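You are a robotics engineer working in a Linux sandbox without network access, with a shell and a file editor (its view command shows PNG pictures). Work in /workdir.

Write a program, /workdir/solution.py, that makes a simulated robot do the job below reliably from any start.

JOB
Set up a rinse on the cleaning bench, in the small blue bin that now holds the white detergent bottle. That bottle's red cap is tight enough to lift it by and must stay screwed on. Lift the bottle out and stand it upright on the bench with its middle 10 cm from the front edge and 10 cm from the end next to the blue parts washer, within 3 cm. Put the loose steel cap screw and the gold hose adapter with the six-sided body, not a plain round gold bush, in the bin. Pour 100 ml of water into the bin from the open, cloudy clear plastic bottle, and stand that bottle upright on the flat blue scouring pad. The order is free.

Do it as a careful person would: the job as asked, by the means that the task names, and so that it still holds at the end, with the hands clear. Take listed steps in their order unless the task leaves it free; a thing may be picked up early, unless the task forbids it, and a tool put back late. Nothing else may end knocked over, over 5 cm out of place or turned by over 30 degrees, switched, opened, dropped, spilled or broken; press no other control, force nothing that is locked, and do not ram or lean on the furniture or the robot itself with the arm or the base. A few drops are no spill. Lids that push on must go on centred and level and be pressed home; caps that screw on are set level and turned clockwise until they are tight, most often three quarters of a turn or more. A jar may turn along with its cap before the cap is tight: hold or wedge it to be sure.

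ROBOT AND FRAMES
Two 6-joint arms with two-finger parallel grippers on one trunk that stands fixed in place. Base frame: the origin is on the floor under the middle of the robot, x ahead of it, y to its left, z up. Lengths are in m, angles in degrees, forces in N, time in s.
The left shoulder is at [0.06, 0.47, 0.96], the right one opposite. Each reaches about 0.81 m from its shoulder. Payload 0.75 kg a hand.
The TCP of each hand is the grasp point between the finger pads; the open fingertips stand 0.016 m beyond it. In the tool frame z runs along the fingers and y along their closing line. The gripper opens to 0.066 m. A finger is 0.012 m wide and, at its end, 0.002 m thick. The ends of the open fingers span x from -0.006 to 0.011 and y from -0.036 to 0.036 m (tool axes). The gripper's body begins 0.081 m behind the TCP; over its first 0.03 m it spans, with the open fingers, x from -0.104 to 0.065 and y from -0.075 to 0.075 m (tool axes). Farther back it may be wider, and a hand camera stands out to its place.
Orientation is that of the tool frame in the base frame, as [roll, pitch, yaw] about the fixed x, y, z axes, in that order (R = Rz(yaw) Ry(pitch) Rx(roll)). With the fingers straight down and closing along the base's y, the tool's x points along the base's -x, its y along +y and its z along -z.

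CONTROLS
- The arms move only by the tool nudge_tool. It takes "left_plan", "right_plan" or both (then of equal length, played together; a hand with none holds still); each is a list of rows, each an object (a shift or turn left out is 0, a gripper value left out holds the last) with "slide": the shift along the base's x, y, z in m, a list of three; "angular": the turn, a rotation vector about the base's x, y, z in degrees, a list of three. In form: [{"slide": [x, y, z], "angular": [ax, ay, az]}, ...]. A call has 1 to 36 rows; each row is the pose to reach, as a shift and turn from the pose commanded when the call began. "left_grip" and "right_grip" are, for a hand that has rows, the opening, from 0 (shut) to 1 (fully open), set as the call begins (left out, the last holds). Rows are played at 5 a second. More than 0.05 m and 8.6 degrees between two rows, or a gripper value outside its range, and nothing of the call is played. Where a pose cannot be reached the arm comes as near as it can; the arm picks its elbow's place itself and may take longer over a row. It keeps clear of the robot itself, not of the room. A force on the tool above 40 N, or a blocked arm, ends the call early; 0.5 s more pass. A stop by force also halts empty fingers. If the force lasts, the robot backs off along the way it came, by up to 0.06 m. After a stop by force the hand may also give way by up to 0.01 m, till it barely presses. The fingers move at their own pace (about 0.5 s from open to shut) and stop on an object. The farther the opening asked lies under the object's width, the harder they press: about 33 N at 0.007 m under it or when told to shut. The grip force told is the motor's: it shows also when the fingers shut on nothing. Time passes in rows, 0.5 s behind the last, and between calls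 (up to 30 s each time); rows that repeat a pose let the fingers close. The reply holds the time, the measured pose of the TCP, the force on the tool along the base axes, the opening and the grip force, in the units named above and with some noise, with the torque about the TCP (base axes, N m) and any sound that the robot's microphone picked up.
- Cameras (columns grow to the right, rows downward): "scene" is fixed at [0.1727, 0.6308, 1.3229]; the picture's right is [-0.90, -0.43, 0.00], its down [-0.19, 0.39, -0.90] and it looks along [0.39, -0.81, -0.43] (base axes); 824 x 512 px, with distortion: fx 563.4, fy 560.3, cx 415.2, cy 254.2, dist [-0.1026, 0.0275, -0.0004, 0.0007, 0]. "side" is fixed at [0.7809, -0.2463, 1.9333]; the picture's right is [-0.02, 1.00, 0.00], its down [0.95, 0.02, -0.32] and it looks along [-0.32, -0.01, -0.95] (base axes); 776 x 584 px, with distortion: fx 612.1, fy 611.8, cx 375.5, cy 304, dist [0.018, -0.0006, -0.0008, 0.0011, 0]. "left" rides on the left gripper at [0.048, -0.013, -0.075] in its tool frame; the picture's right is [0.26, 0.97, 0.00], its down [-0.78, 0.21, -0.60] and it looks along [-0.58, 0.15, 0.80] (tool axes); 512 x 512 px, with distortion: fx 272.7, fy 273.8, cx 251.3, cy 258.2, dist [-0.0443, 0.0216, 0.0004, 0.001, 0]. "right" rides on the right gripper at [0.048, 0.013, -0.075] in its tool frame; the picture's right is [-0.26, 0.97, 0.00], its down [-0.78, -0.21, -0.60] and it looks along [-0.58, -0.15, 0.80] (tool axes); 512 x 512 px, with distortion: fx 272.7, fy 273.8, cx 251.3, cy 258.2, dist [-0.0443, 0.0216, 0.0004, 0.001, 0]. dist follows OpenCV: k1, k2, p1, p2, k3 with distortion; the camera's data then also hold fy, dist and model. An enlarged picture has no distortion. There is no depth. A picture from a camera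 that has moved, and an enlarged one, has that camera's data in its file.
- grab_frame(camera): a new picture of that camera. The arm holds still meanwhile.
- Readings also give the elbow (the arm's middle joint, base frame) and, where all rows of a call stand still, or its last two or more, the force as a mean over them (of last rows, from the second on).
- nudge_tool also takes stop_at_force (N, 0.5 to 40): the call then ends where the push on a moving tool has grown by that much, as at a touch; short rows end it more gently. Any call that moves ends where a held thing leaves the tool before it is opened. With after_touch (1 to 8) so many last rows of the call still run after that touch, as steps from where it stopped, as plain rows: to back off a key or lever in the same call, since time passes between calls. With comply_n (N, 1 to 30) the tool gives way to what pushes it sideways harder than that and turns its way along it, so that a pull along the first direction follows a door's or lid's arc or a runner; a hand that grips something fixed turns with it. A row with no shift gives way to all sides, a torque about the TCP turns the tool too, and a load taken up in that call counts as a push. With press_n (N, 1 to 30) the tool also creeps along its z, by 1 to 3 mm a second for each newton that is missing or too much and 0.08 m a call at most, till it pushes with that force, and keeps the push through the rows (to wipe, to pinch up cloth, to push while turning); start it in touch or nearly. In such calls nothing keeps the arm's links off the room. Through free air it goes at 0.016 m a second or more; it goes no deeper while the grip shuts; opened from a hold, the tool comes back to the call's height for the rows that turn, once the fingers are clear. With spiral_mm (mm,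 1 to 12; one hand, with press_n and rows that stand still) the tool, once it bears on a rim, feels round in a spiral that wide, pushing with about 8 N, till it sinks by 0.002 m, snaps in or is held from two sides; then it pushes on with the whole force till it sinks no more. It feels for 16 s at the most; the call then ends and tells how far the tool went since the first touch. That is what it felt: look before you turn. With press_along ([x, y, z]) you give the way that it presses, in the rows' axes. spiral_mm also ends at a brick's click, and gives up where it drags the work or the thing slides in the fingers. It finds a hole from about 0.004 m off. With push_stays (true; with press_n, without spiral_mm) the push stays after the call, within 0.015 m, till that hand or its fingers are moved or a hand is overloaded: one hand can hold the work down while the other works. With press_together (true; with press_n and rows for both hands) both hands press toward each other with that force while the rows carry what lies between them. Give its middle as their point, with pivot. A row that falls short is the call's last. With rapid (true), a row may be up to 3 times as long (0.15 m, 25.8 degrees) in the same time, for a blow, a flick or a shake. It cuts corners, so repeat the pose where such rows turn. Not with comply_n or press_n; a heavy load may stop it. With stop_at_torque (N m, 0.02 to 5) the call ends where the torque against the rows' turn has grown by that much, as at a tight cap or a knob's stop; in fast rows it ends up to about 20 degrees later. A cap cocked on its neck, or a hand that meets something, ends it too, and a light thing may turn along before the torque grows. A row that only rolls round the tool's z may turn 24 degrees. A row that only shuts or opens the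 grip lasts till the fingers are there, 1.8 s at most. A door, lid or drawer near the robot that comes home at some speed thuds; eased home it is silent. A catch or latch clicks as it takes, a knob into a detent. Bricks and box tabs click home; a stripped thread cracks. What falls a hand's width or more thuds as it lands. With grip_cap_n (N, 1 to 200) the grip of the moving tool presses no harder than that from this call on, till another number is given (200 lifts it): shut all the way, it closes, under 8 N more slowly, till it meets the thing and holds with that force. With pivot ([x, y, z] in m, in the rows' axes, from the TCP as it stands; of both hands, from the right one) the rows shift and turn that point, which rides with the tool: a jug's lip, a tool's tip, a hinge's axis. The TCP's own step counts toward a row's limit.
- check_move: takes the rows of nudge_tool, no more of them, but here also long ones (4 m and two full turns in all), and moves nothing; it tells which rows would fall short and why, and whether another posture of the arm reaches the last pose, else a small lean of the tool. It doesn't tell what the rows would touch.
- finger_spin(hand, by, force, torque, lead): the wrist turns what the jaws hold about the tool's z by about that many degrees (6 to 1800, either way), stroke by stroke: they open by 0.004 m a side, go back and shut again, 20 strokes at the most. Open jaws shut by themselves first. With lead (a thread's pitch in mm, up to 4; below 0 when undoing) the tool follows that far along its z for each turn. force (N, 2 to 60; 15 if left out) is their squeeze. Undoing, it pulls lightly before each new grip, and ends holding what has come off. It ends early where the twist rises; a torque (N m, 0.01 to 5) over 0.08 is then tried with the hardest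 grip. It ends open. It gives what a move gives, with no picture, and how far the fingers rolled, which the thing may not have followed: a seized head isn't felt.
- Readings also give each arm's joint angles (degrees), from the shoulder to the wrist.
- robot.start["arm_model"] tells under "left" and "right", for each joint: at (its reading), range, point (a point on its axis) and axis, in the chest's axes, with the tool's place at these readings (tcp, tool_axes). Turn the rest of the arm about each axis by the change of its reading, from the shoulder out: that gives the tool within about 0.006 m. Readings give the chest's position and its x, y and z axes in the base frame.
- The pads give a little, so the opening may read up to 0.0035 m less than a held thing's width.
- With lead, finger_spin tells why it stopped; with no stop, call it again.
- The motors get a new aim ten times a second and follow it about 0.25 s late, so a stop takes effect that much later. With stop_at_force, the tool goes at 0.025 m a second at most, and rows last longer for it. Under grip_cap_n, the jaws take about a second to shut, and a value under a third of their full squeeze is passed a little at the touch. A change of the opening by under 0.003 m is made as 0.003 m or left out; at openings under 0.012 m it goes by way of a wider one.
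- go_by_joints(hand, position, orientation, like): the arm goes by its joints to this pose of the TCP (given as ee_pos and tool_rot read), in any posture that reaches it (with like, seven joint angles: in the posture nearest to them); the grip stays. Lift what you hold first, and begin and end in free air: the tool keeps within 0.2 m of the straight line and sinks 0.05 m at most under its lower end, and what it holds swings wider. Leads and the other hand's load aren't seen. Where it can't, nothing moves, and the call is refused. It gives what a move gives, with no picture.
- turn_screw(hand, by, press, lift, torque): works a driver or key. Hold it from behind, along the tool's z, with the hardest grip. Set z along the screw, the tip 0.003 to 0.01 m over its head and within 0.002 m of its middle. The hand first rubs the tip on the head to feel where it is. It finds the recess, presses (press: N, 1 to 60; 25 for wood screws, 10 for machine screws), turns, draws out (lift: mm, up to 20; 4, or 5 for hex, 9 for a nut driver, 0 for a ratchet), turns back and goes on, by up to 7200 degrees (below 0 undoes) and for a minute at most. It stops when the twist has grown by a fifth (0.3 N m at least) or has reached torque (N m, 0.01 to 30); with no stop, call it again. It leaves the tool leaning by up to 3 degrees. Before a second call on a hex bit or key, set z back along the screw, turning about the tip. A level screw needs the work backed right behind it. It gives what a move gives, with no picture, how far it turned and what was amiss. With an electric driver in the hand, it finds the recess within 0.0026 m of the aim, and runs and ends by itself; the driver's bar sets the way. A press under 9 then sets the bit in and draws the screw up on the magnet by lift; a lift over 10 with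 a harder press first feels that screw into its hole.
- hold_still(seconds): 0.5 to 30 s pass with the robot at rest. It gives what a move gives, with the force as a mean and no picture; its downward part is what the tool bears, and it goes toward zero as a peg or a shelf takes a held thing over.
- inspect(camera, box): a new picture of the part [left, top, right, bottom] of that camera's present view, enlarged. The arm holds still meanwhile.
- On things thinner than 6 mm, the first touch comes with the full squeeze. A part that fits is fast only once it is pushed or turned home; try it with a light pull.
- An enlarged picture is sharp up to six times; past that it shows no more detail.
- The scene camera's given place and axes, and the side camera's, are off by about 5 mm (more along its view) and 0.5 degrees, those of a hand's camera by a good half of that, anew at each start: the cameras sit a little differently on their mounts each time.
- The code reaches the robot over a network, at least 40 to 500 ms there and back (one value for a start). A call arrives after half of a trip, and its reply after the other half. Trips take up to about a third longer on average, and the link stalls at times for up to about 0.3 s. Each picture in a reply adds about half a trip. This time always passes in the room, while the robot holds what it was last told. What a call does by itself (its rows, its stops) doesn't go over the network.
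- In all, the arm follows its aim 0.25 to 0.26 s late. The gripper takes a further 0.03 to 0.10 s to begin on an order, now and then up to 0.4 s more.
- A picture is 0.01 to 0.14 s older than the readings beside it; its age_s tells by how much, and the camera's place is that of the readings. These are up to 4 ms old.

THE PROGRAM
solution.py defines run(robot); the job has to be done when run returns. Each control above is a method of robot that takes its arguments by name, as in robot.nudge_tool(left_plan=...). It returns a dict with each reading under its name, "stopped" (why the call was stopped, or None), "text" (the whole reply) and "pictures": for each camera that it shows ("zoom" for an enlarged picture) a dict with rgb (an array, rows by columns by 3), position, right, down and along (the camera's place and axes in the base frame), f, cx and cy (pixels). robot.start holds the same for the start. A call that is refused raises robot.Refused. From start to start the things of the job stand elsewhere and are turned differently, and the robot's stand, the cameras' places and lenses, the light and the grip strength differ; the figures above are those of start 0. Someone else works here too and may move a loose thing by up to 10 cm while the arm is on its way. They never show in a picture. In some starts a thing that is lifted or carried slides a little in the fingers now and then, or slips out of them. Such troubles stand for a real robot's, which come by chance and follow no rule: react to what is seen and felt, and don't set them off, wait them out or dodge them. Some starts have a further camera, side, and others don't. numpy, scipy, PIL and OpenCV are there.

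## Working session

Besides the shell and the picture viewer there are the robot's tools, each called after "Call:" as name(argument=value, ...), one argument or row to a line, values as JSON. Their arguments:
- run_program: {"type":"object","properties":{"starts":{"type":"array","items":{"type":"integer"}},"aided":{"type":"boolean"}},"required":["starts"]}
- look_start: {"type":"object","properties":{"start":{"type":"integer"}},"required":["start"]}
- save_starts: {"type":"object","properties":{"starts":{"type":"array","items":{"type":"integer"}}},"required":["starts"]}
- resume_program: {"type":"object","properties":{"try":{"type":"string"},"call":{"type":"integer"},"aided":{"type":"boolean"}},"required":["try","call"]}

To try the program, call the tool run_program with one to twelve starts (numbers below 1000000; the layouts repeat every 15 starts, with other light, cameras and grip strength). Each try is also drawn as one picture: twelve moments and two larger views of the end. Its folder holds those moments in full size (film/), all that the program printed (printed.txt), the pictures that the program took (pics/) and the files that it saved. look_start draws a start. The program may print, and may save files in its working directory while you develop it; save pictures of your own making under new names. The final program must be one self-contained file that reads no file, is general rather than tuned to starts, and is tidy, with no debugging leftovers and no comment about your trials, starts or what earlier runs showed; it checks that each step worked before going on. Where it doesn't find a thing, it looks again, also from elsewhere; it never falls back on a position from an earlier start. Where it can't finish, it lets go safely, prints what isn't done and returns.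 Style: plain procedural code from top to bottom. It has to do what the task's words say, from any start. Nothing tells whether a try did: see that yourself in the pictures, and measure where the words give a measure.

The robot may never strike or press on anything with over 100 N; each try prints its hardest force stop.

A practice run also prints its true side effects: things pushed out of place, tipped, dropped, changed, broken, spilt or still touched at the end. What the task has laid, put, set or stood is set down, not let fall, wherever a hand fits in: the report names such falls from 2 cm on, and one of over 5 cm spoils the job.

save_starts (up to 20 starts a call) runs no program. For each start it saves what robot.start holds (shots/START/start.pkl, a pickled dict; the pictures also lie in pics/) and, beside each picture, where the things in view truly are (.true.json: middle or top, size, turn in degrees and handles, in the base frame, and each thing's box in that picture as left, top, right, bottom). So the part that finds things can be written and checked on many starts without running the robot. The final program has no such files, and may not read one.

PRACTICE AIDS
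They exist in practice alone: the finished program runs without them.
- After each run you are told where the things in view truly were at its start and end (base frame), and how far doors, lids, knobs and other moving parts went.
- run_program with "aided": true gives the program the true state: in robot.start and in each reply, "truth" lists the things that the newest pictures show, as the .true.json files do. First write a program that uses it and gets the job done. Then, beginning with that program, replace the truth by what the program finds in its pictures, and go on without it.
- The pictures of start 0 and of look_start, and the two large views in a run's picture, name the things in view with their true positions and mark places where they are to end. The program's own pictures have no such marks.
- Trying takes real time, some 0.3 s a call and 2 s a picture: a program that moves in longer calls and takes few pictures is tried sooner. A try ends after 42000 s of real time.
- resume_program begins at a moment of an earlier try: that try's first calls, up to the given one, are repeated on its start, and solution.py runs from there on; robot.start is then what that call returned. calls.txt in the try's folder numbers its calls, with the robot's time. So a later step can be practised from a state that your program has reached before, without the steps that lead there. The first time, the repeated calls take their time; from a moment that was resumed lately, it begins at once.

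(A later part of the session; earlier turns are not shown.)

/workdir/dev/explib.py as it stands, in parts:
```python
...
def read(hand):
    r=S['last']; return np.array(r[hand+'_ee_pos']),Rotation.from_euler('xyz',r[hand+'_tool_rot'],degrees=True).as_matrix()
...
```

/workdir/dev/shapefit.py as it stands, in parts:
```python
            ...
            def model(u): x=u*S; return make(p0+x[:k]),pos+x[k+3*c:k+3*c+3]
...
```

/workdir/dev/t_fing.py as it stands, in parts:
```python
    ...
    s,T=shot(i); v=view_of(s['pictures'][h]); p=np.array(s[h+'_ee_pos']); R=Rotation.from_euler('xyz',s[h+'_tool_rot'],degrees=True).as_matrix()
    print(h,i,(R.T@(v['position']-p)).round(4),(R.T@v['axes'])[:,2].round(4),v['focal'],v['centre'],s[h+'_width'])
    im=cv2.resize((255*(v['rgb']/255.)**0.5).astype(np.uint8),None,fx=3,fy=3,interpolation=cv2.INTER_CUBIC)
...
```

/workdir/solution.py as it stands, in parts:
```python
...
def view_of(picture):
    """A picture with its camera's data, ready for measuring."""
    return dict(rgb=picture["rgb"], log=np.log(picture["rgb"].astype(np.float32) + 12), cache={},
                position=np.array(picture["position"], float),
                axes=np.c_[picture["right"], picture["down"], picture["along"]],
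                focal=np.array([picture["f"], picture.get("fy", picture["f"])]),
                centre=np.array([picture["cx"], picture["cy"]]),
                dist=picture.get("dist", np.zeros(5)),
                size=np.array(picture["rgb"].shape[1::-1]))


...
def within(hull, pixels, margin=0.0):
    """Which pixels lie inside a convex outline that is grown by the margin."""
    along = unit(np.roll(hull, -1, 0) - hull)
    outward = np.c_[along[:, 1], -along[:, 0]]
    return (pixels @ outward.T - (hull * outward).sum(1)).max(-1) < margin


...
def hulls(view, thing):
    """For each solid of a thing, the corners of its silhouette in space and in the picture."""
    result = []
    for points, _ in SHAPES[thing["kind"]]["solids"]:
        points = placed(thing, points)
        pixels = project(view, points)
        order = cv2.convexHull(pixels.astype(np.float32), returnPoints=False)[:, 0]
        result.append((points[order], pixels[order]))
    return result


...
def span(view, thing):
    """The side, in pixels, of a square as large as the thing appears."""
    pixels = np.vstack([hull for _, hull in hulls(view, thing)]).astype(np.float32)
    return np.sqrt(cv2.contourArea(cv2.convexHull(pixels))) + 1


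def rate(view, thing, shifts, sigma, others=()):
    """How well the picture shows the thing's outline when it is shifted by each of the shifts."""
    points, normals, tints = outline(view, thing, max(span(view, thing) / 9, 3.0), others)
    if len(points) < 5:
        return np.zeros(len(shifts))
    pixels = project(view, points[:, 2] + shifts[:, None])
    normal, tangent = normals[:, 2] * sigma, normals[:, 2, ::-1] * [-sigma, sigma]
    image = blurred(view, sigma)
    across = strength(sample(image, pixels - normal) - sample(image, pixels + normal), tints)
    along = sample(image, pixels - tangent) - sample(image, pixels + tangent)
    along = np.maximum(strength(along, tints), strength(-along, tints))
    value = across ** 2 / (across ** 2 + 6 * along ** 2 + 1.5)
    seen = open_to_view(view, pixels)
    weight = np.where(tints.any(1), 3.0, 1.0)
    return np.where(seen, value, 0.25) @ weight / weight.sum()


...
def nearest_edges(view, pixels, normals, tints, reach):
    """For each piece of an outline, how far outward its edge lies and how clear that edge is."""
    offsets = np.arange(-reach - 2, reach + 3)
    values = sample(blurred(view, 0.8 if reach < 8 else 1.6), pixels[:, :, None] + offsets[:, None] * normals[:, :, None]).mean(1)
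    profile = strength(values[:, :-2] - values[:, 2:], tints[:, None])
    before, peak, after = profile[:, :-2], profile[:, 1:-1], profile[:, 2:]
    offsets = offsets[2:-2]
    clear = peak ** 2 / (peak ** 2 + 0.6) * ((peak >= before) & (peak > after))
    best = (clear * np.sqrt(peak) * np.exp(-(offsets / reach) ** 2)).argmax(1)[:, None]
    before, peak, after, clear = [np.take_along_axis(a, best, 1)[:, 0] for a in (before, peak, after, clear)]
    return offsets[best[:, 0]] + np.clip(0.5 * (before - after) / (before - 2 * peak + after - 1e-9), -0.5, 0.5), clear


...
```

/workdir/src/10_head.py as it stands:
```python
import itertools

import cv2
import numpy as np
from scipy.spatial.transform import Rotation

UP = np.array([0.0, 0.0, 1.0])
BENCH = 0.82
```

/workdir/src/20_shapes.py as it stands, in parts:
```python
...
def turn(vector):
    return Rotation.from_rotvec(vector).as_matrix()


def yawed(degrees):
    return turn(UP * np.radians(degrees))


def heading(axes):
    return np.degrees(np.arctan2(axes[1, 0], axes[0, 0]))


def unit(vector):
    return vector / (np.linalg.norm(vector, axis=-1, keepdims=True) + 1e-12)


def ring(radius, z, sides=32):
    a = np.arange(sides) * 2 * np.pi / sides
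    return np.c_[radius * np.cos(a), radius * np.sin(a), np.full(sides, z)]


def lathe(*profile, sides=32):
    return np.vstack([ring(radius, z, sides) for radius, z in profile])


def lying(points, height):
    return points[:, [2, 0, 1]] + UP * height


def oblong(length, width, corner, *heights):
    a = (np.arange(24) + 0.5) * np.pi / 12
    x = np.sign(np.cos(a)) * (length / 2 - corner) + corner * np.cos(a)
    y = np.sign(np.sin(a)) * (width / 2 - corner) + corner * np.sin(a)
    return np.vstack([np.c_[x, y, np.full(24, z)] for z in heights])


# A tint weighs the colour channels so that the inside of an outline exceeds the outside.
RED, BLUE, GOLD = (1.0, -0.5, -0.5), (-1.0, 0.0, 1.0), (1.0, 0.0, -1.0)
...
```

View /workdir/dev/m1.png

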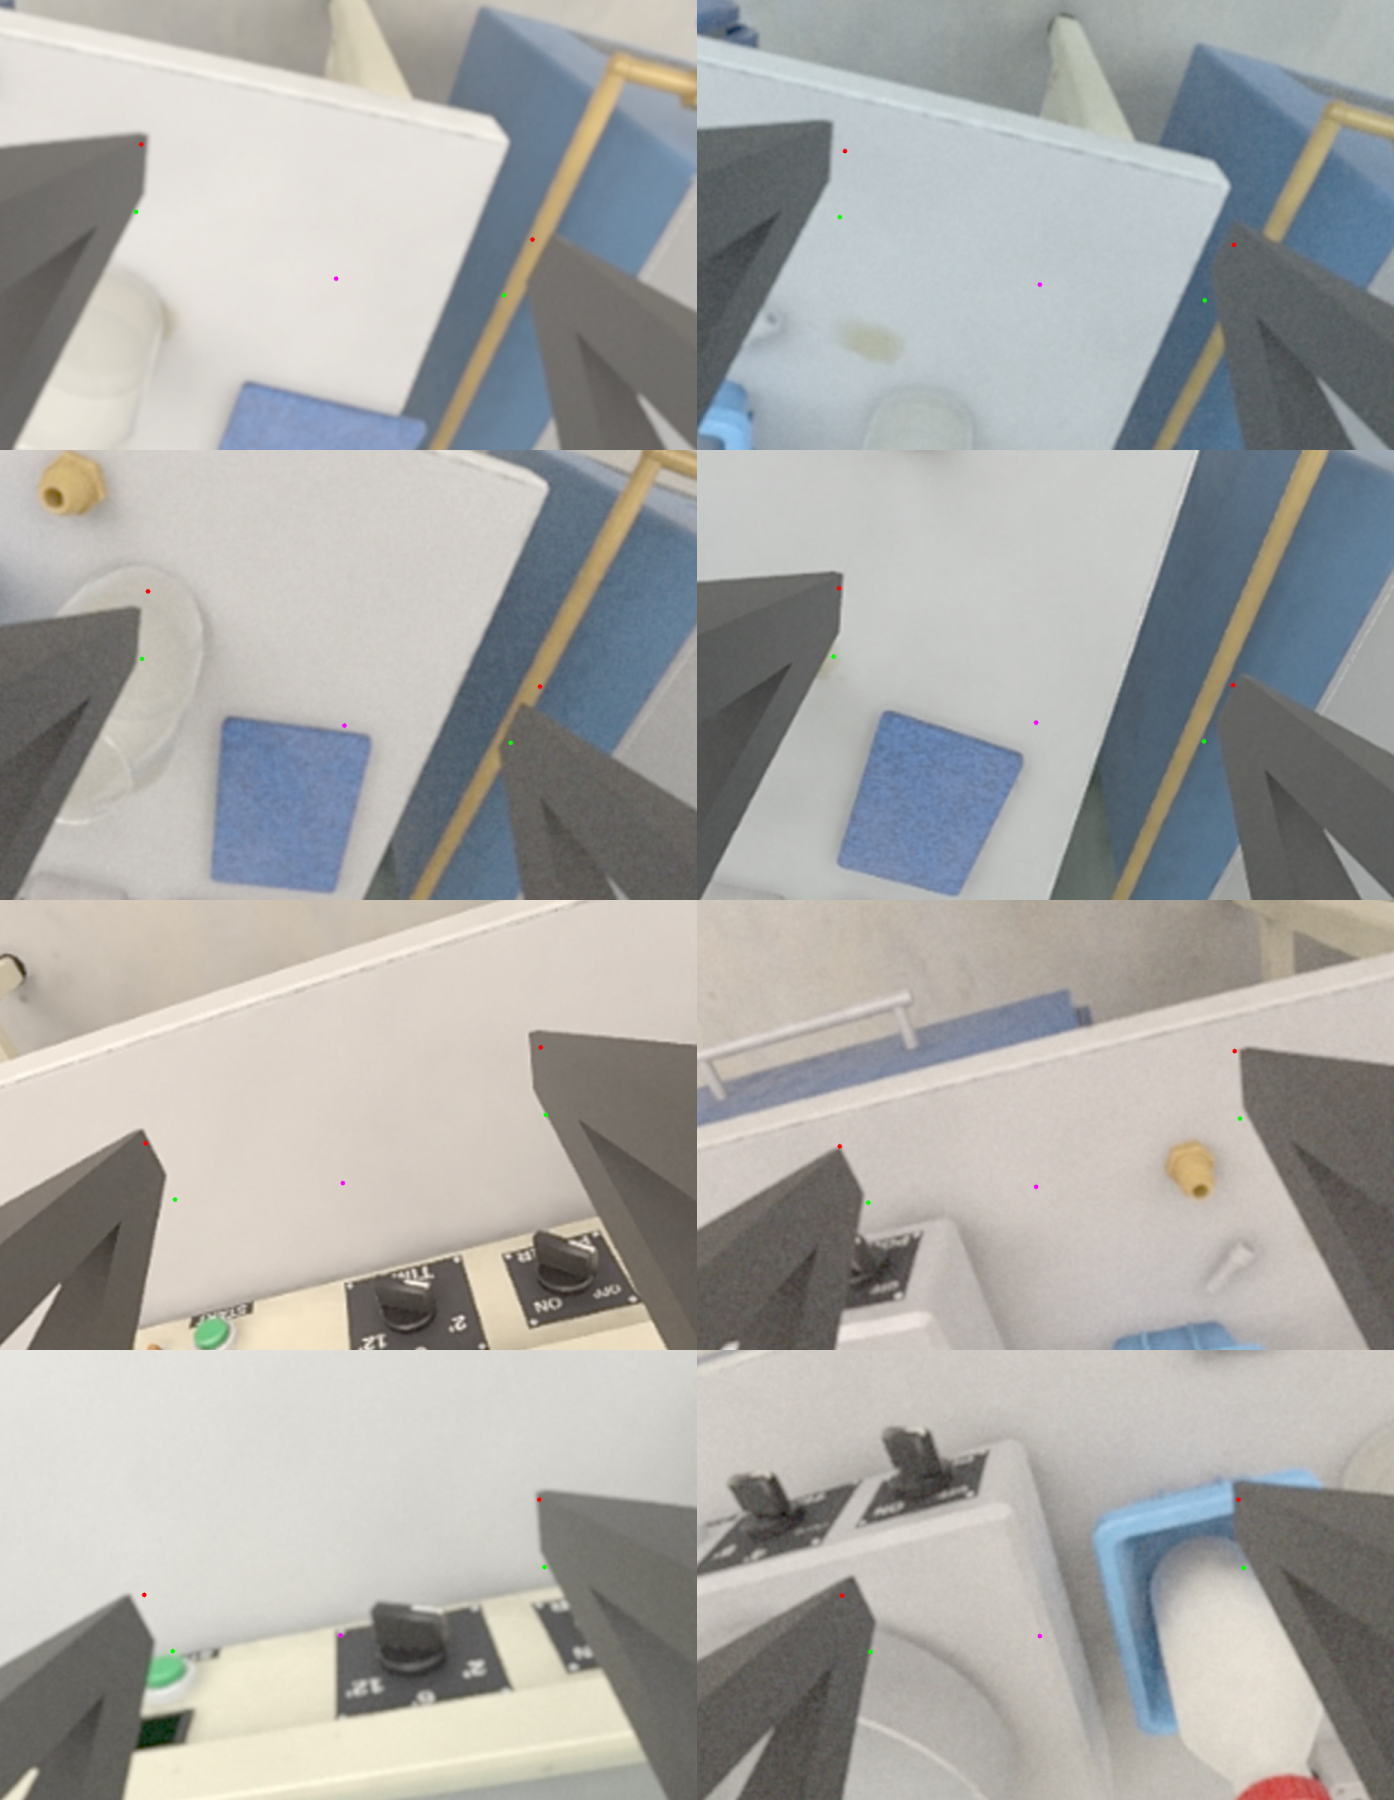

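```bash
cd /workdir; mkdir -p old; cp src/*.py old/; cp dev/common.py old/
python - <<'E'
import re
s=open('/workdir/src/20_shapes.py').read()
i=s.index('# A tint weighs')
s=s[:i]+'''def finger(side, opening, back):
    """One finger in the tool frame, from its tip to so far behind the tip."""
    return np.array([[x, side * (opening / 2 + y), 0.016 - depth] for depth in (0.0, back)
                     for x in (-0.004 - 0.17 * depth, 0.006 + 0.17 * depth) for y in (0.0, 0.002 + 0.3 * depth)])


# A tint weighs the colour channels so that the inside of an outline exceeds the outside.
RED, BLUE, GOLD, BLACK = (1.0, -0.5, -0.5), (-1.0, 0.0, 1.0), (1.0, 0.0, -1.0), (-0.3, -0.3, -0.3)

# Each thing, from the middle of its foot: convex solids with their tints, further visible
# rings, and the turn in degrees after which it looks the same (0 for round things).
SHAPES = {
    "detergent": dict(
        solids=[(lathe((0.0205, 0.1935), (0.0205, 0.207), (0.0188, 0.209)), RED),
                (lathe((0.0165, 0.175), (0.0165, 0.1935)), None),
                (lathe((0.032, 0.003), (0.0355, 0.008), (0.0355, 0.144), (0.0165, 0.178)), None)],
        rings=[], period=0),
    "water bottle": dict(
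        solids=[(lathe((0.036, 0.0), (0.04, 0.007), (0.04, 0.1085), (0.0277, 0.131)), None),
                (lathe((0.0277, 0.131), (0.0277, 0.142)), None)],
        rings=[ring(0.0272, 0.142)], period=0),
    "bin": dict(
        solids=[(np.vstack([oblong(0.17, 0.125, 0.013, 0.046, 0.0575), oblong(0.1665, 0.1215, 0.013, 0.06)]), BLUE),
                (np.vstack([oblong(0.152, 0.107, 0.012, 0.046), oblong(0.133, 0.088, 0.012, 0.0)]), BLUE)],
        rings=[], period=180),
    "pad": dict(solids=[(oblong(0.15, 0.1, 0.006, 0.001, 0.008), BLUE)], rings=[], period=180),
    "adapter": dict(
        solids=[(lathe((0.0155, 0.0), (0.0155, 0.0103), sides=6), GOLD),
                (lathe((0.0102, 0.0103), (0.0102, 0.0303), (0.0065, 0.038), sides=16), GOLD)],
        rings=[], period=60),
    "screw": dict(
        solids=[(lying(lathe((0.009, -0.023), (0.009, -0.011), sides=16), 0.009), None),
                (lying(lathe((0.0065, -0.011), (0.006, 0.023), sides=16), 0.009), None)],
        rings=[], period=360),
    "bath": dict(
        solids=[(oblong(0.24, 0.3, 0.006, 0.012, 0.1), None), (lathe((0.11, 0.1), (0.11, 0.16)), None)],
        rings=[ring(0.11, 0.16)], period=0),
    "bench": dict(solids=[], rings=[], period=0),
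    "fingers": dict(solids=[(finger(side, OPEN, 0.03), BLACK) for side in (1, -1)], rings=[], period=0),
}
'''
open('/workdir/src/20_shapes.py','w').write(s)
s=open('/workdir/src/10_head.py').read()
s=s.replace("BENCH = 0.82\n","BENCH, SLAB = 0.82, 0.03\nOPEN = 0.066\n")
open('/workdir/src/10_head.py','w').write(s)
E
cat > src/30_vision.py <<'E'


# ------------------------------------------------------------------ pictures

def view_of(picture):
    """A picture with its camera's data, ready for measuring."""
    return dict(rgb=picture["rgb"], log=np.log(picture["rgb"].astype(np.float32) + 12), blurs={},
                position=np.array(picture["position"], float),
                axes=np.c_[picture["right"], picture["down"], picture["along"]],
                focal=np.array([picture["f"], picture.get("fy", picture["f"])]),
                centre=np.array([picture["cx"], picture["cy"]]),
                dist=picture.get("dist", np.zeros(5)),
                size=np.array(picture["rgb"].shape[1::-1]))


def fixed_view(picture):
    """A view from the scene camera; what is black in it counts as hidden by the robot."""
    view = view_of(picture)
    smooth = cv2.blur(view["rgb"], (3, 3)).astype(np.float32)
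    high, low = smooth.max(2), smooth.min(2)
    black = (high < 0.42 * np.percentile(high, 80)) & (high - low < 0.3 * high + 6)
    black = cv2.morphologyEx(black.astype(np.uint8), cv2.MORPH_OPEN, np.ones((5, 5), np.uint8))
    return dict(view, hidden=cv2.dilate(black, np.ones((9, 9), np.uint8)).astype(np.float32),
                twists=loose(view["position"], view["axes"]), slots=SLOTS["scene"])


def hand_view(picture, hand, tool, joints, opening):
    """A view from a hand's camera, which errs with the arm's joints and with its mount."""
    view = view_of(picture)
    hidden = np.zeros(view["rgb"].shape[:2], np.float32)
    for side in (1, -1):
        pixels = project(view, finger(side, opening, 0.06) @ tool[1].T + tool[0])
        cv2.fillConvexPoly(hidden, cv2.convexHull(np.clip(pixels, -9000, 9000).astype(np.int32)), 1)
    return dict(view, hidden=cv2.dilate(hidden, np.ones((21, 21), np.uint8)),
                twists=np.vstack([joints, loose(tool[0], tool[1]), loose(view["position"], tool[1])]),
                slots=np.r_[SLOTS[hand + " arm"], SLOTS["shake"], SLOTS[hand + " camera"]])


def project(view, points):
    local = (points - view["position"]) @ view["axes"]
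    xy = np.clip(local[..., :2] / np.maximum(local[..., 2:], 1e-3), -3, 3)
    x, y = xy[..., 0], xy[..., 1]
    k1, k2, p1, p2 = view["dist"][:4]
    r = x * x + y * y
    scale = 1 + k1 * r + k2 * r * r
    bent = np.stack([x * scale + 2 * p1 * x * y + p2 * (r + 2 * x * x),
                     y * scale + p1 * (r + 2 * y * y) + 2 * p2 * x * y], -1)
    return view["centre"] + view["focal"] * bent


def sample(image, pixels):
    flat = pixels.astype(np.float32).reshape(-1, pixels.shape[-2], 2)
    values = cv2.remap(image, flat, None, cv2.INTER_LINEAR, borderMode=cv2.BORDER_REPLICATE)
    return values.reshape(pixels.shape[:-1] + image.shape[2:])


def blurred(view, sigma):
    if sigma not in view["blurs"]:
        view["blurs"][sigma] = cv2.GaussianBlur(view["log"], (0, 0), sigma)
    return view["blurs"][sigma]


def visible(view, pixels):
    return (sample(view["hidden"], pixels) < 0.5) & (pixels > 3).all(-1) & (pixels < view["size"] - 4).all(-1)


def within(hull, pixels, margin=0.0):
    """Which pixels lie inside a convex outline that is grown by the margin."""
    along = unit(np.roll(hull, -1, 0) - hull)
    outward = np.c_[along[:, 1], -along[:, 0]]
    return (pixels @ outward.T - (hull * outward).sum(1)).max(-1) < margin


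def placed(thing, points):
    return points @ thing["axes"].T + thing["foot"]


def hulls(view, thing):
    """For each solid of a thing, the corners of its silhouette in space and in the picture."""
    result = []
    for points, _ in SHAPES[thing["kind"]]["solids"]:
        points = placed(thing, points)
        pixels = project(view, points)
        order = cv2.convexHull(pixels.astype(np.float32), returnPoints=False)[:, 0]
        result.append((points[order], pixels[order]))
    return result


def contours(view, thing):
    """The lines in space at which a thing may show an edge, with their tints."""
    if thing["kind"] == "bench":
        eye = (view["position"] - thing["foot"]) @ thing["axes"]
        run = np.linspace(0.01, 0.5, 25)[:, None]
        return [(placed(thing, run * [0, -1, 0] - UP * SLAB * (eye[0] < 0)), None),
                (placed(thing, run * [1, 0, 0] - UP * SLAB * (eye[1] > 0)), None)]
    shape = SHAPES[thing["kind"]]
    loops = [(points, tint) for (points, _), (_, tint) in zip(hulls(view, thing), shape["solids"])]
    loops += [(placed(thing, points), None) for points in shape["rings"]]
    return [(np.vstack([points, points[:1]]), tint) for points, tint in loops]


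def outline(view, thing, piece, others=()):
    """The edges that a thing shows, cut into short pieces: five points each, their normals, and the tints."""
    own, lines = hulls(view, thing), contours(view, thing)
    distance = np.linalg.norm((thing["foot"] - view["position"])[:2]) + 0.02 + 9 * (thing["kind"] in ("pad", "bench"))
    in_front = [hull for other in others for _, hull in hulls(view, other)
                if other["kind"] != thing["kind"] and (other["kind"] != "pad" or thing["kind"] == "bench")
                and (other["foot"] - view["position"]) @ view["axes"][:, 2] > -0.05
                and np.linalg.norm((other["foot"] - view["position"])[:2]) < distance]
    pieces = []
    for index, (points, tint) in enumerate(lines):
        pixels = np.clip(project(view, points), -view["size"], 2 * view["size"])
        run = np.r_[0, np.cumsum(np.linalg.norm(np.diff(pixels, axis=0), axis=1) + 1e-6)]
        count = int(np.clip(run[-1] / piece, 6, 160))
        at = (np.arange(count * 5) + 0.5) * run[-1] / (count * 5)
        side = np.searchsorted(run, at) - 1
        along = points[side + 1] - points[side]
        spots = points[side] + ((at - run[side]) / (run[side + 1] - run[side]))[:, None] * along
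        seen = project(view, spots)
        tangent = unit(project(view, spots + 1e-4 * unit(along)) - seen)
        normals = np.c_[tangent[:, 1], -tangent[:, 0]].reshape(count, 5, 2)
        middles = seen.reshape(count, 5, 2)[:, 2] + normals[:, 2]
        spots = spots.reshape(count, 5, 3)
        keep = np.ones(count, bool)
        if thing["kind"] == "fingers":
            keep &= (spots[:, 2] - thing["foot"]) @ thing["axes"][:, 2] > -0.005
        for other, (_, hull) in enumerate(own):
            if index < len(own) and other != index and (tint is None or lines[other][1] is not None):
                keep &= ~within(hull, middles, 0.3)
        for hull in in_front:
            keep &= ~within(hull, middles, 3.0)
        pieces.append((spots[keep], normals[keep], np.tile(tint or (0.0, 0.0, 0.0), (keep.sum(), 1))))
    return [np.concatenate(part) for part in zip(*pieces)]


def strength(step, tints):
    """How clearly colour steps across an outline (inside less outside) mark an edge; 1 is just visible."""
    tinted = np.maximum((step * tints).sum(-1), 0) / 0.06
    plain = np.sqrt((step * step).sum(-1)) / 0.02
    return np.where(tints.any(-1), tinted, plain)


def span(view, thing):
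    """The side, in pixels, of a square as large as the thing appears."""
    pixels = project(view, np.vstack([points for points, _ in contours(view, thing)]))
    pixels = np.clip(pixels, -view["size"], 2 * view["size"]).astype(np.float32)
    return np.sqrt(cv2.contourArea(cv2.convexHull(pixels))) + 1


def rate(view, thing, shifts, sigma, others=()):
    """How well the picture shows the thing's outline when it is shifted by each of the shifts."""
    points, normals, tints = outline(view, thing, max(span(view, thing) / 9, 3.0), others)
    if len(points) < 5:
        return np.zeros(len(shifts))
    pixels = project(view, points[:, 2] + shifts[:, None])
    normal, tangent = normals[:, 2] * sigma, normals[:, 2, ::-1] * [-sigma, sigma]
    image = blurred(view, sigma)
    across = strength(sample(image, pixels - normal) - sample(image, pixels + normal), tints)
    along = sample(image, pixels - tangent) - sample(image, pixels + tangent)
    along = np.maximum(strength(along, tints), strength(-along, tints))
    value = across ** 2 / (across ** 2 + 6 * along ** 2 + 1.5)
    weight = np.where(tints.any(1), 3.0, 1.0)
    return np.where(visible(view, pixels), value, 0.25) @ weight / weight.sum()


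def nearest_edges(view, pixels, normals, tints, reach):
    """For each piece of an outline, how far outward its edge lies and how clear that edge is."""
    offsets = np.arange(-reach - 2, reach + 3)
    values = sample(blurred(view, 0.8 if reach < 8 else 1.6), pixels[:, :, None] + offsets[:, None] * normals[:, :, None]).mean(1)
    profile = strength(values[:, :-2] - values[:, 2:], tints[:, None])
    before, peak, after = profile[:, :-2], profile[:, 1:-1], profile[:, 2:]
    offsets = offsets[2:-2]
    clear = peak ** 2 / (peak ** 2 + 0.6) * ((peak >= before) & (peak > after))
    best = (clear * np.sqrt(peak) * np.exp(-(offsets / reach) ** 2)).argmax(1)[:, None]
    before, peak, after, clear = [np.take_along_axis(a, best, 1)[:, 0] for a in (before, peak, after, clear)]
    return offsets[best[:, 0]] + np.clip(0.5 * (before - after) / (before - 2 * peak + after - 1e-9), -0.5, 0.5), clear


# ------------------------------------------------------------------ the map
#
# The map is one Kalman filter over the errors of both arms' joints, the cameras' mounts and the
# poses of the things, six numbers each. A twist is a point, an axis to turn about and a slide.

DOUBTS = {"left arm": np.radians([1.0, 1.0, 1.5, 2.5, 2.5, 2.5]), "right arm": np.radians([1.0, 1.0, 1.5, 2.5, 2.5, 2.5]),
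          "left camera": np.r_[[0.002] * 3, np.radians([0.3] * 3)], "right camera": np.r_[[0.002] * 3, np.radians([0.3] * 3)],
          "scene": np.r_[0.005, 0.005, 0.01, np.radians([0.5] * 3)], "shake": np.r_[[0.0015] * 3, np.radians([0.3] * 3)]}
SLOTS = {name: np.arange(6) + 6 * index for index, name in enumerate(list(DOUBTS) + list(SHAPES))}


def empty_map():
    doubts = np.concatenate(list(DOUBTS.values()) + [np.zeros(6 * len(SHAPES))])
    return dict(errors=np.zeros(len(doubts)), spread=np.diag(doubts ** 2), things={})


def unlinked(spread, name, doubts):
    spread = spread.copy()
    spread[SLOTS[name]] = spread[:, SLOTS[name]] = 0
    spread[SLOTS[name], SLOTS[name]] = np.square(doubts)
    return spread


def suppose(world, kind, foot, axes, doubt):
    """The map with a thing put into it afresh; the doubt is sideways and upward (m), tilt and turn (degrees)."""
    doubts = np.r_[doubt[0], doubt[0], doubt[1], np.radians([doubt[2], doubt[2], doubt[3]])]
    thing = dict(kind=kind, foot=np.array(foot, float), axes=axes, support=0.0, seen=0.0)
    return dict(world, spread=unlinked(world["spread"], kind, doubts), things={**world["things"], kind: thing})


def loose(point, axes):
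    """The twists of a body that may slide along these axes and turn about them."""
    return np.array([[point, 0 * axis, axis] for axis in axes.T] + [[point, axis, 0 * axis] for axis in axes.T])


def twisted(point, axes, twists, amounts):
    for (centre, axis, slide), amount in zip(twists[::-1], amounts[::-1]):
        swing = turn(axis * amount)
        point, axes = centre + swing @ (point - centre) + slide * amount, swing @ axes
    return point, axes


def corrected(world, view):
    position, axes = twisted(view["position"], view["axes"], view["twists"], world["errors"][view["slots"]])
    return dict(view, position=position, axes=axes)


def motion(view, thing, points):
    """How points of a thing move against the camera with each number of the map."""
    result = np.zeros((len(points), 3, 6 * len(SLOTS)))
    for sign, slots, twists in ((-1, view["slots"], view["twists"]), (1, SLOTS[thing["kind"]], loose(thing["foot"], np.eye(3)))):
        result[:, :, slots] = sign * (np.cross(twists[:, 1], points[:, None] - twists[:, 0]) + twists[:, 2]).transpose(0, 2, 1)
    return result


def advanced(world, change):
    things = {kind: dict(thing, foot=thing["foot"] + change[SLOTS[kind][:3]], axes=turn(change[SLOTS[kind][3:]]) @ thing["axes"])
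              for kind, thing in world["things"].items()}
    return dict(world, errors=world["errors"] + change, things=things)


def fit(world, view, kinds, reach, start=None):
    """The map after pulling these things onto the edges that lie within reach (pixels) in the view.

    start is a first guess of the change. A thing's "seen" becomes the share of its outline that is
    in the open, its "support" the share of that which lies on an edge.
    """
    values, vectors = np.linalg.eigh(world["spread"])
    root = (vectors * np.sqrt(np.maximum(values, 0)))[:, values > 1e-12]
    state = np.zeros(root.shape[1]) if start is None else np.linalg.lstsq(root, start, rcond=None)[0]
    reaches = [reach] + [r for r in (24, 12, 6) if r < reach] + [4, 3, 3]
    for stage, reach in enumerate(reaches, 1):
        result = advanced(world, root @ state)
        now = corrected(result, view)
        rows, misses, weights = [np.zeros((0, len(state)))], [np.zeros(0)], [np.zeros(0)]
        for kind in kinds:
            thing = result["things"][kind]
            thing.update(seen=0.0, support=0.0)
            others = [] if kind == "fingers" else result["things"].values()
            points, normals, tints = outline(now, thing, np.clip(span(now, thing) / 12, 4, 14), others)
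            pixels = project(now, points)
            seen = visible(now, pixels).all(1) if len(points) else np.zeros(0, bool)
            if seen.sum() < 4:
                continue
            points, normals, tints, pixels = points[seen], normals[seen], tints[seen], pixels[seen]
            miss, clear = nearest_edges(now, pixels, normals, tints, int(reach))
            thing.update(seen=seen.mean(), support=float(np.mean(clear * np.exp(-(miss / 1.6) ** 2))))
            slope = np.stack([((project(now, points[:, 2] + 1e-4 * axis) - pixels[:, 2]) * normals[:, 2]).sum(1) / 1e-4
                              for axis in np.eye(3)], 1)
            rows.append(np.einsum("na,nas->ns", slope, motion(now, thing, points[:, 2])) @ root)
            misses.append(miss)
            weights.append(clear)
        rows, misses, weights = np.vstack(rows), np.concatenate(misses), np.concatenate(weights)
        step = np.zeros(len(state))
        for scale in np.maximum(reach / np.array([1, 2, 3, 4, 4]), 1.2):
            weight = weights / (1 + ((rows @ step - misses) / scale) ** 2) ** 2 / max(1.0, reach / 4) ** 2
            firmness = rows.T @ (rows * weight[:, None]) + np.eye(len(state))
            step = np.linalg.solve(firmness, rows.T @ (weight * misses) - state)
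        if stage == len(reaches):
            return dict(result, spread=root @ np.linalg.solve(firmness, root.T), strain=float(state @ state))
        state = state + step


def next_view(world):
    """The map as it holds for a new picture: the hand shakes anew, and no thing is known quite exactly."""
    spread, errors = unlinked(world["spread"], "shake", DOUBTS["shake"]), world["errors"].copy()
    errors[SLOTS["shake"]] = 0
    for kind in world["things"]:
        spread[SLOTS[kind][:2], SLOTS[kind][:2]] += 0.0004 ** 2
    return dict(world, spread=spread, errors=errors)
E
cat > src/40_arm_extra.tmp <<'E'
E
rm src/40_arm_extra.tmp
cat >> src/40_arm.py <<'E'


def joint_twists(model, angles):
    """The axes of an arm's six joints at these angles."""
    chain = np.array([[np.add(point, UP * 0.96), axis, np.zeros(3)] for point, axis in zip(model["point"], model["axis"])])
    amounts = np.radians(np.subtract(angles, model["at"]))
    twists = []
    for index in (0, 1, 3, 4, 5, 6):
        point, axis = twisted(chain[index, 0], chain[index, 1], chain[:index], amounts[:index])
        twists.append([point, axis, np.zeros(3)])
    return np.array(twists)
E
cat > dev/common.py <<'E'
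import glob,pickle,json,sys,time
src=''.join(open(f).read() for f in sorted(glob.glob('/workdir/src/[0-9]*.py')))
exec(compile(src,'sol','exec'))
np.set_printoptions(precision=4,suppress=True,linewidth=170)
NAMES={'detergent':'detergent bottle','water bottle':'catch bottle','bin':'parts bin','pad':'scouring pad','adapter':'hose adapter','screw':'kit screw'}
def truth_things(lst):
    T={t['name']:t for t in lst}; out={}
    for k,n in NAMES.items():
        if n in T: out[k]=dict(kind=k,foot=np.r_[T[n]['centre'][:2],BENCH],axes=yawed(T[n]['yaw']+(90 if k=='bin' else 0)))
    if 'cleaning bench top' in T:
        t=T['cleaning bench top']['top']; out['bench']=dict(kind='bench',foot=np.array([t[0]-0.17,t[1]+0.2,BENCH]),axes=np.eye(3))
    return out
def shot(i):
    s=pickle.load(open(f'/workdir/shots/{i}/start.pkl','rb')); lst=[]
    for f in glob.glob(f'/workdir/shots/{i}/pics/*.true.json'): lst+=json.load(open(f))['things']
    return s,truth_things(lst)
def loadrun(run):
    D=pickle.load(open(f'/workdir/runs/{run}/log.pkl','rb')); L=D['log']
    lst=list(D['start'].get('truth',[]))
    for e in L: lst+=e['truth'] or []
    return D['start'],L,truth_things(lst),{t['name']:t for t in lst}
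def rtool(r,h): return np.array(r[h+'_ee_pos']),Rotation.from_euler('xyz',r[h+'_tool_rot'],degrees=True).as_matrix()
def mkview(start,cam,pic,r):
    if cam=='scene': return fixed_view(pic)
    return hand_view(pic,cam,rtool(r,cam),joint_twists(start['arm_model'][cam],r[cam+'_joint angles']),r[cam+'_width'])
def rv(R): return Rotation.from_matrix(R).as_rotvec(degrees=True)
def draw(view,things,im=None,col=(255,0,255),sc=1,others=()):
    if im is None: im=cv2.resize(view['rgb'],None,fx=sc,fy=sc,interpolation=cv2.INTER_CUBIC)
    for t in things:
        p,n,_=outline(view,t,7/sc,[o for o in list(things)+list(others) if o is not t])
        if not len(p): continue
        px=project(view,p[:,2]); ok=visible(view,px[None])[0] if 'hidden' in view and t['kind']!='fingers' else np.ones(len(px),bool)
        for a in (px[ok]+.5)*sc-.5:
            if abs(a).max()<4000: cv2.circle(im,(int(a[0]*16),int(a[1]*16)),14,col,-1,cv2.LINE_AA,4)
    return im
def sheet(ims,cols,H,path='/workdir/dev/m1.png'):
    ims=[cv2.resize(i,(max(1,int(i.shape[1]*H/i.shape[0])),H),interpolation=cv2.INTER_AREA) for i in ims]
    rows=[np.hstack(ims[k:k+cols]) for k in range(0,len(ims),cols)]; W=max(r.shape[1] for r in rows)
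    cv2.imwrite(path,np.vstack([np.pad(r,((0,0),(0,W-r.shape[1]),(0,0))) for r in rows])[:,:,::-1])
def dyaw(a,b):
    p=SHAPES[a['kind']]['period']
    return 0 if not p else (heading(a['axes'])-heading(b['axes'])+p/2)%p-p/2
RUNS=['006_start3','007_start18','007_start1','007_start7','007_start11','007_start41']
E
cat > dev/t_fing2.py <<'E'
exec(open('/workdir/dev/common.py').read())
from scipy.optimize import least_squares
# silhouette lines of the fingers -> finger parameters (mount zero-mean)
def fing(side,p,back):
    a,b,c,d,e,f,g,t=p
    return np.array([[x, side*(OPEN/2+y), t-depth] for depth in (0.,back) for x in (a+c*depth,b+d*depth) for y in (g,e+f*depth)])
par=np.array([-0.004,0.006,-0.17,0.17,0.002,0.3,0.0,0.016])
data=[(h,shot(i)[0]) for i in range(0,60,2) for h in ('left','right')]
def views():
    for h,s in data:
        v=mkview(s,h,s['pictures'][h],s); yield h,s,dict(v,twists=v['twists'][-6:],slots=v['slots'][-6:],hidden=v['hidden']*0)
V=list(views())
for it in range(4):
    SHAPES['fingers']['solids']=[(fing(sd,par,0.03),BLACK) for sd in (1,-1)]
    obs=[]; M=[]; sup=[]
    for h,s,v in V:
        w=suppose(empty_map(),'fingers',*rtool(s,h),[0,0,0,0]); w=fit(w,v,['fingers'],24); t=w['things']['fingers']; sup.append(t['support'])
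        if t['support']<0.6: continue
        c=corrected(w,v); P,N,Ti=outline(c,t,8); px=project(c,P); miss,cl=nearest_edges(c,px,N,Ti,6); ok=cl>0.9
        obs.append((v,t,(px[:,2]+miss[:,None]*N[:,2])[ok],w['errors'][v['slots']])); M.append(w['errors'][v['slots']])
    M=np.array(M); print('support',np.sort(sup).round(2)[::6],len(obs),'mount mean',(M.mean(0)*1000).round(1),'sd',(M.std(0)*1000).round(1))
    sig=DOUBTS['left camera']
    def one(p,o,m):
        v,t,px,_=o; pos,ax=twisted(v['position'],v['axes'],v['twists'],m); c=dict(v,position=pos,axes=ax); d=[]
        for sd in (1,-1):
            q=placed(t,fing(sd,p,0.03)); k=cv2.convexHull(project(c,q).astype(np.float32),returnPoints=False)[:,0]; q=q[k]
            q=np.vstack([a+(b-a)*np.linspace(0,1,8,endpoint=False)[:,None] for a,b in zip(q,np.roll(q,-1,0))]); hp=project(c,q)
            al=np.roll(hp,-1,0)-hp; L=np.linalg.norm(al,axis=1); u=al/L[:,None]; rel=px[:,None]-hp[None]; tt=np.clip((rel*u).sum(-1),0,L); dist=np.linalg.norm(rel-tt[...,None]*u,axis=-1); j=dist.argmin(1)
            sg=np.sign((rel[np.arange(len(px)),j]*np.c_[u[j,1],-u[j,0]]).sum(1)); d.append(sg*dist.min(1))
        d=np.array(d); return np.r_[d[np.abs(d).argmin(0),np.arange(len(px))]/0.7,m/sig]
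    A=np.zeros((8,8)); b=np.zeros(8); rms=[]
    ps=np.array([.003,.003,.1,.1,.002,.1,.0005,.0003])
    for o in obs:
        m=o[3]; r=one(par,o,m); Jp=np.stack([(one(par+ps[k]*1e-2*np.eye(8)[k],o,m)-r)/1e-2 for k in range(8)],1); Jm=np.stack([(one(par,o,m+sig[k]*1e-2*np.eye(6)[k])-r)/1e-2 for k in range(6)],1)
        Q=np.eye(len(r))-Jm@np.linalg.pinv(Jm); A+=Jp.T@Q@Jp; b+=Jp.T@Q@r; rms.append(r[:-6].std()*.7)
    par=par-ps*np.linalg.solve(A+np.eye(8),b); print(par,'rms',np.mean(rms))
E
time python dev/t_fing2.py
```

```text
support [0.07 0.43 0.54 0.59 0.63 0.65 0.67 0.7  0.72 0.76] 39 mount mean [-2.  -0.1 -0.9 -0.2 -0.9  0.2] sd [2.1 1.6 2.  1.4 1.2 1.5]
[-0.0019  0.008  -0.1469  0.241   0.0013  0.3108 -0.0003  0.0161] rms 1.2664952672817724
support [0.32 0.61 0.71 0.73 0.78 0.82 0.86 0.87 0.91 0.95] 54 mount mean [-0.6  0.2 -0.  -0.3 -0.3  0.1] sd [2.2 1.7 2.1 2.1 1.5 2.5]
[-0.0013  0.0086 -0.1422  0.2692  0.0011  0.231  -0.0004  0.0162] rms 0.8193116425163066
support [0.42 0.62 0.69 0.73 0.77 0.81 0.84 0.87 0.91 0.95] 54 mount mean [-0.1  0.1  0.4 -0.2  0.1 -0.1] sd [2.2 1.7 2.  2.3 1.6 3.1]
[-0.0013  0.0085 -0.1532  0.2695  0.001   0.2292 -0.0004  0.0162] rms 0.7837067281441122
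support [0.49 0.61 0.67 0.73 0.77 0.81 0.84 0.87 0.91 0.96] 54 mount mean [-0.1  0.1  0.3 -0.2  0.   0. ] sd [2.2 1.7 1.9 2.3 1.6 3.1]
[-0.0013  0.0086 -0.1513  0.2681  0.0009  0.2332 -0.0004  0.0162] rms 0.8032633734255042
real	0m5.730s
user	0m8.183s
sys	0m0.892s
```

```bash
cd /workdir; python - <<'E'
s=open('dev/t_fing2.py').read()
s=s.replace("a,b,c,d,e,f,g,t=p","a,b,c,d,e,f,g,t=p[:8] if side>0 else p[8:]").replace("par=np.array([-0.004,0.006,-0.17,0.17,0.002,0.3,0.0,0.016])","par=np.tile([-0.0013,0.0086,-0.15,0.25,0.001,0.25,0.0,0.016],2)")
s=s.replace("np.zeros((8,8)); b=np.zeros(8)","np.zeros((16,16)); b=np.zeros(16)").replace("ps=np.array([.003,.003,.1,.1,.002,.1,.0005,.0003])","ps=np.tile([.003,.003,.1,.1,.002,.1,.0005,.0003],2)").replace("np.eye(8)[k],o,m)-r)/1e-2 for k in range(8)","np.eye(16)[k],o,m)-r)/1e-2 for k in range(16)").replace("A+np.eye(8)","A+np.eye(16)").replace("print(par,","print(par.reshape(2,8),")
s+='''
ims=[]
for h,s,v in V[:8]:
    w=suppose(empty_map(),'fingers',*rtool(s,h),[0,0,0,0]); w=fit(w,v,['fingers'],24); t=w['things']['fingers']
    c=corrected(w,v); c['rgb']=(255*(v['rgb']/255.)**0.5).astype(np.uint8); ims.append(draw(c,[t],sc=3)[420:1000,150:1380])
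sheet(ims,2,420)
'''
open('dev/t_fing3.py','w').write(s)
E
python dev/t_fing3.py
```

```text
support [0.46 0.62 0.68 0.73 0.76 0.79 0.82 0.85 0.89 0.93] 55 mount mean [-0.   0.  -0.9 -0.2  0.4  0.1] sd [2.4 1.6 2.  2.2 1.4 3.2]
[[-0.001   0.0088 -0.1195  0.2368  0.001   0.3213 -0.0005  0.016 ]
 [-0.0012  0.0093 -0.1704  0.2455 -0.0012  0.3031 -0.0002  0.0161]] rms 0.8057783759091283
support [0.5  0.61 0.68 0.73 0.78 0.8  0.84 0.86 0.9  0.94] 54 mount mean [-0.   0.4  1.  -1.4  0.4  1.7] sd [2.1 1.8 1.9 2.2 1.5 3.2]
[[-0.0019  0.0085 -0.0847  0.2632  0.0011  0.2542 -0.0005  0.0162]
 [-0.0011  0.0087 -0.2689  0.2348 -0.0008  0.3948  0.0009  0.0157]] rms 0.8177222188179512
support [0.53 0.67 0.71 0.77 0.81 0.83 0.86 0.89 0.91 0.98] 58 mount mean [-0.4  0.3  0.5 -0.5 -0.2  0.1] sd [2.4 1.7 2.1 1.8 1.5 2.6]
[[-0.0013  0.0088 -0.0983  0.2499  0.001   0.2885 -0.0005  0.0163]
 [-0.0007  0.009  -0.2949  0.2488 -0.0006  0.3532  0.0014  0.0155]] rms 0.7673871409929189
support [0.5  0.68 0.75 0.78 0.81 0.83 0.86 0.89 0.92 0.98] 57 mount mean [-0.1  0.1  0.4  0.1  0.  -0.4] sd [2.4 1.7 2.1 1.8 1.5 2.5]
[[-0.0014  0.0088 -0.1064  0.2421  0.001   0.3058 -0.0005  0.0164]
 [-0.0006  0.009  -0.3048  0.2511 -0.0005  0.3472  0.0016  0.0154]] rms 0.6280385899353048
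```

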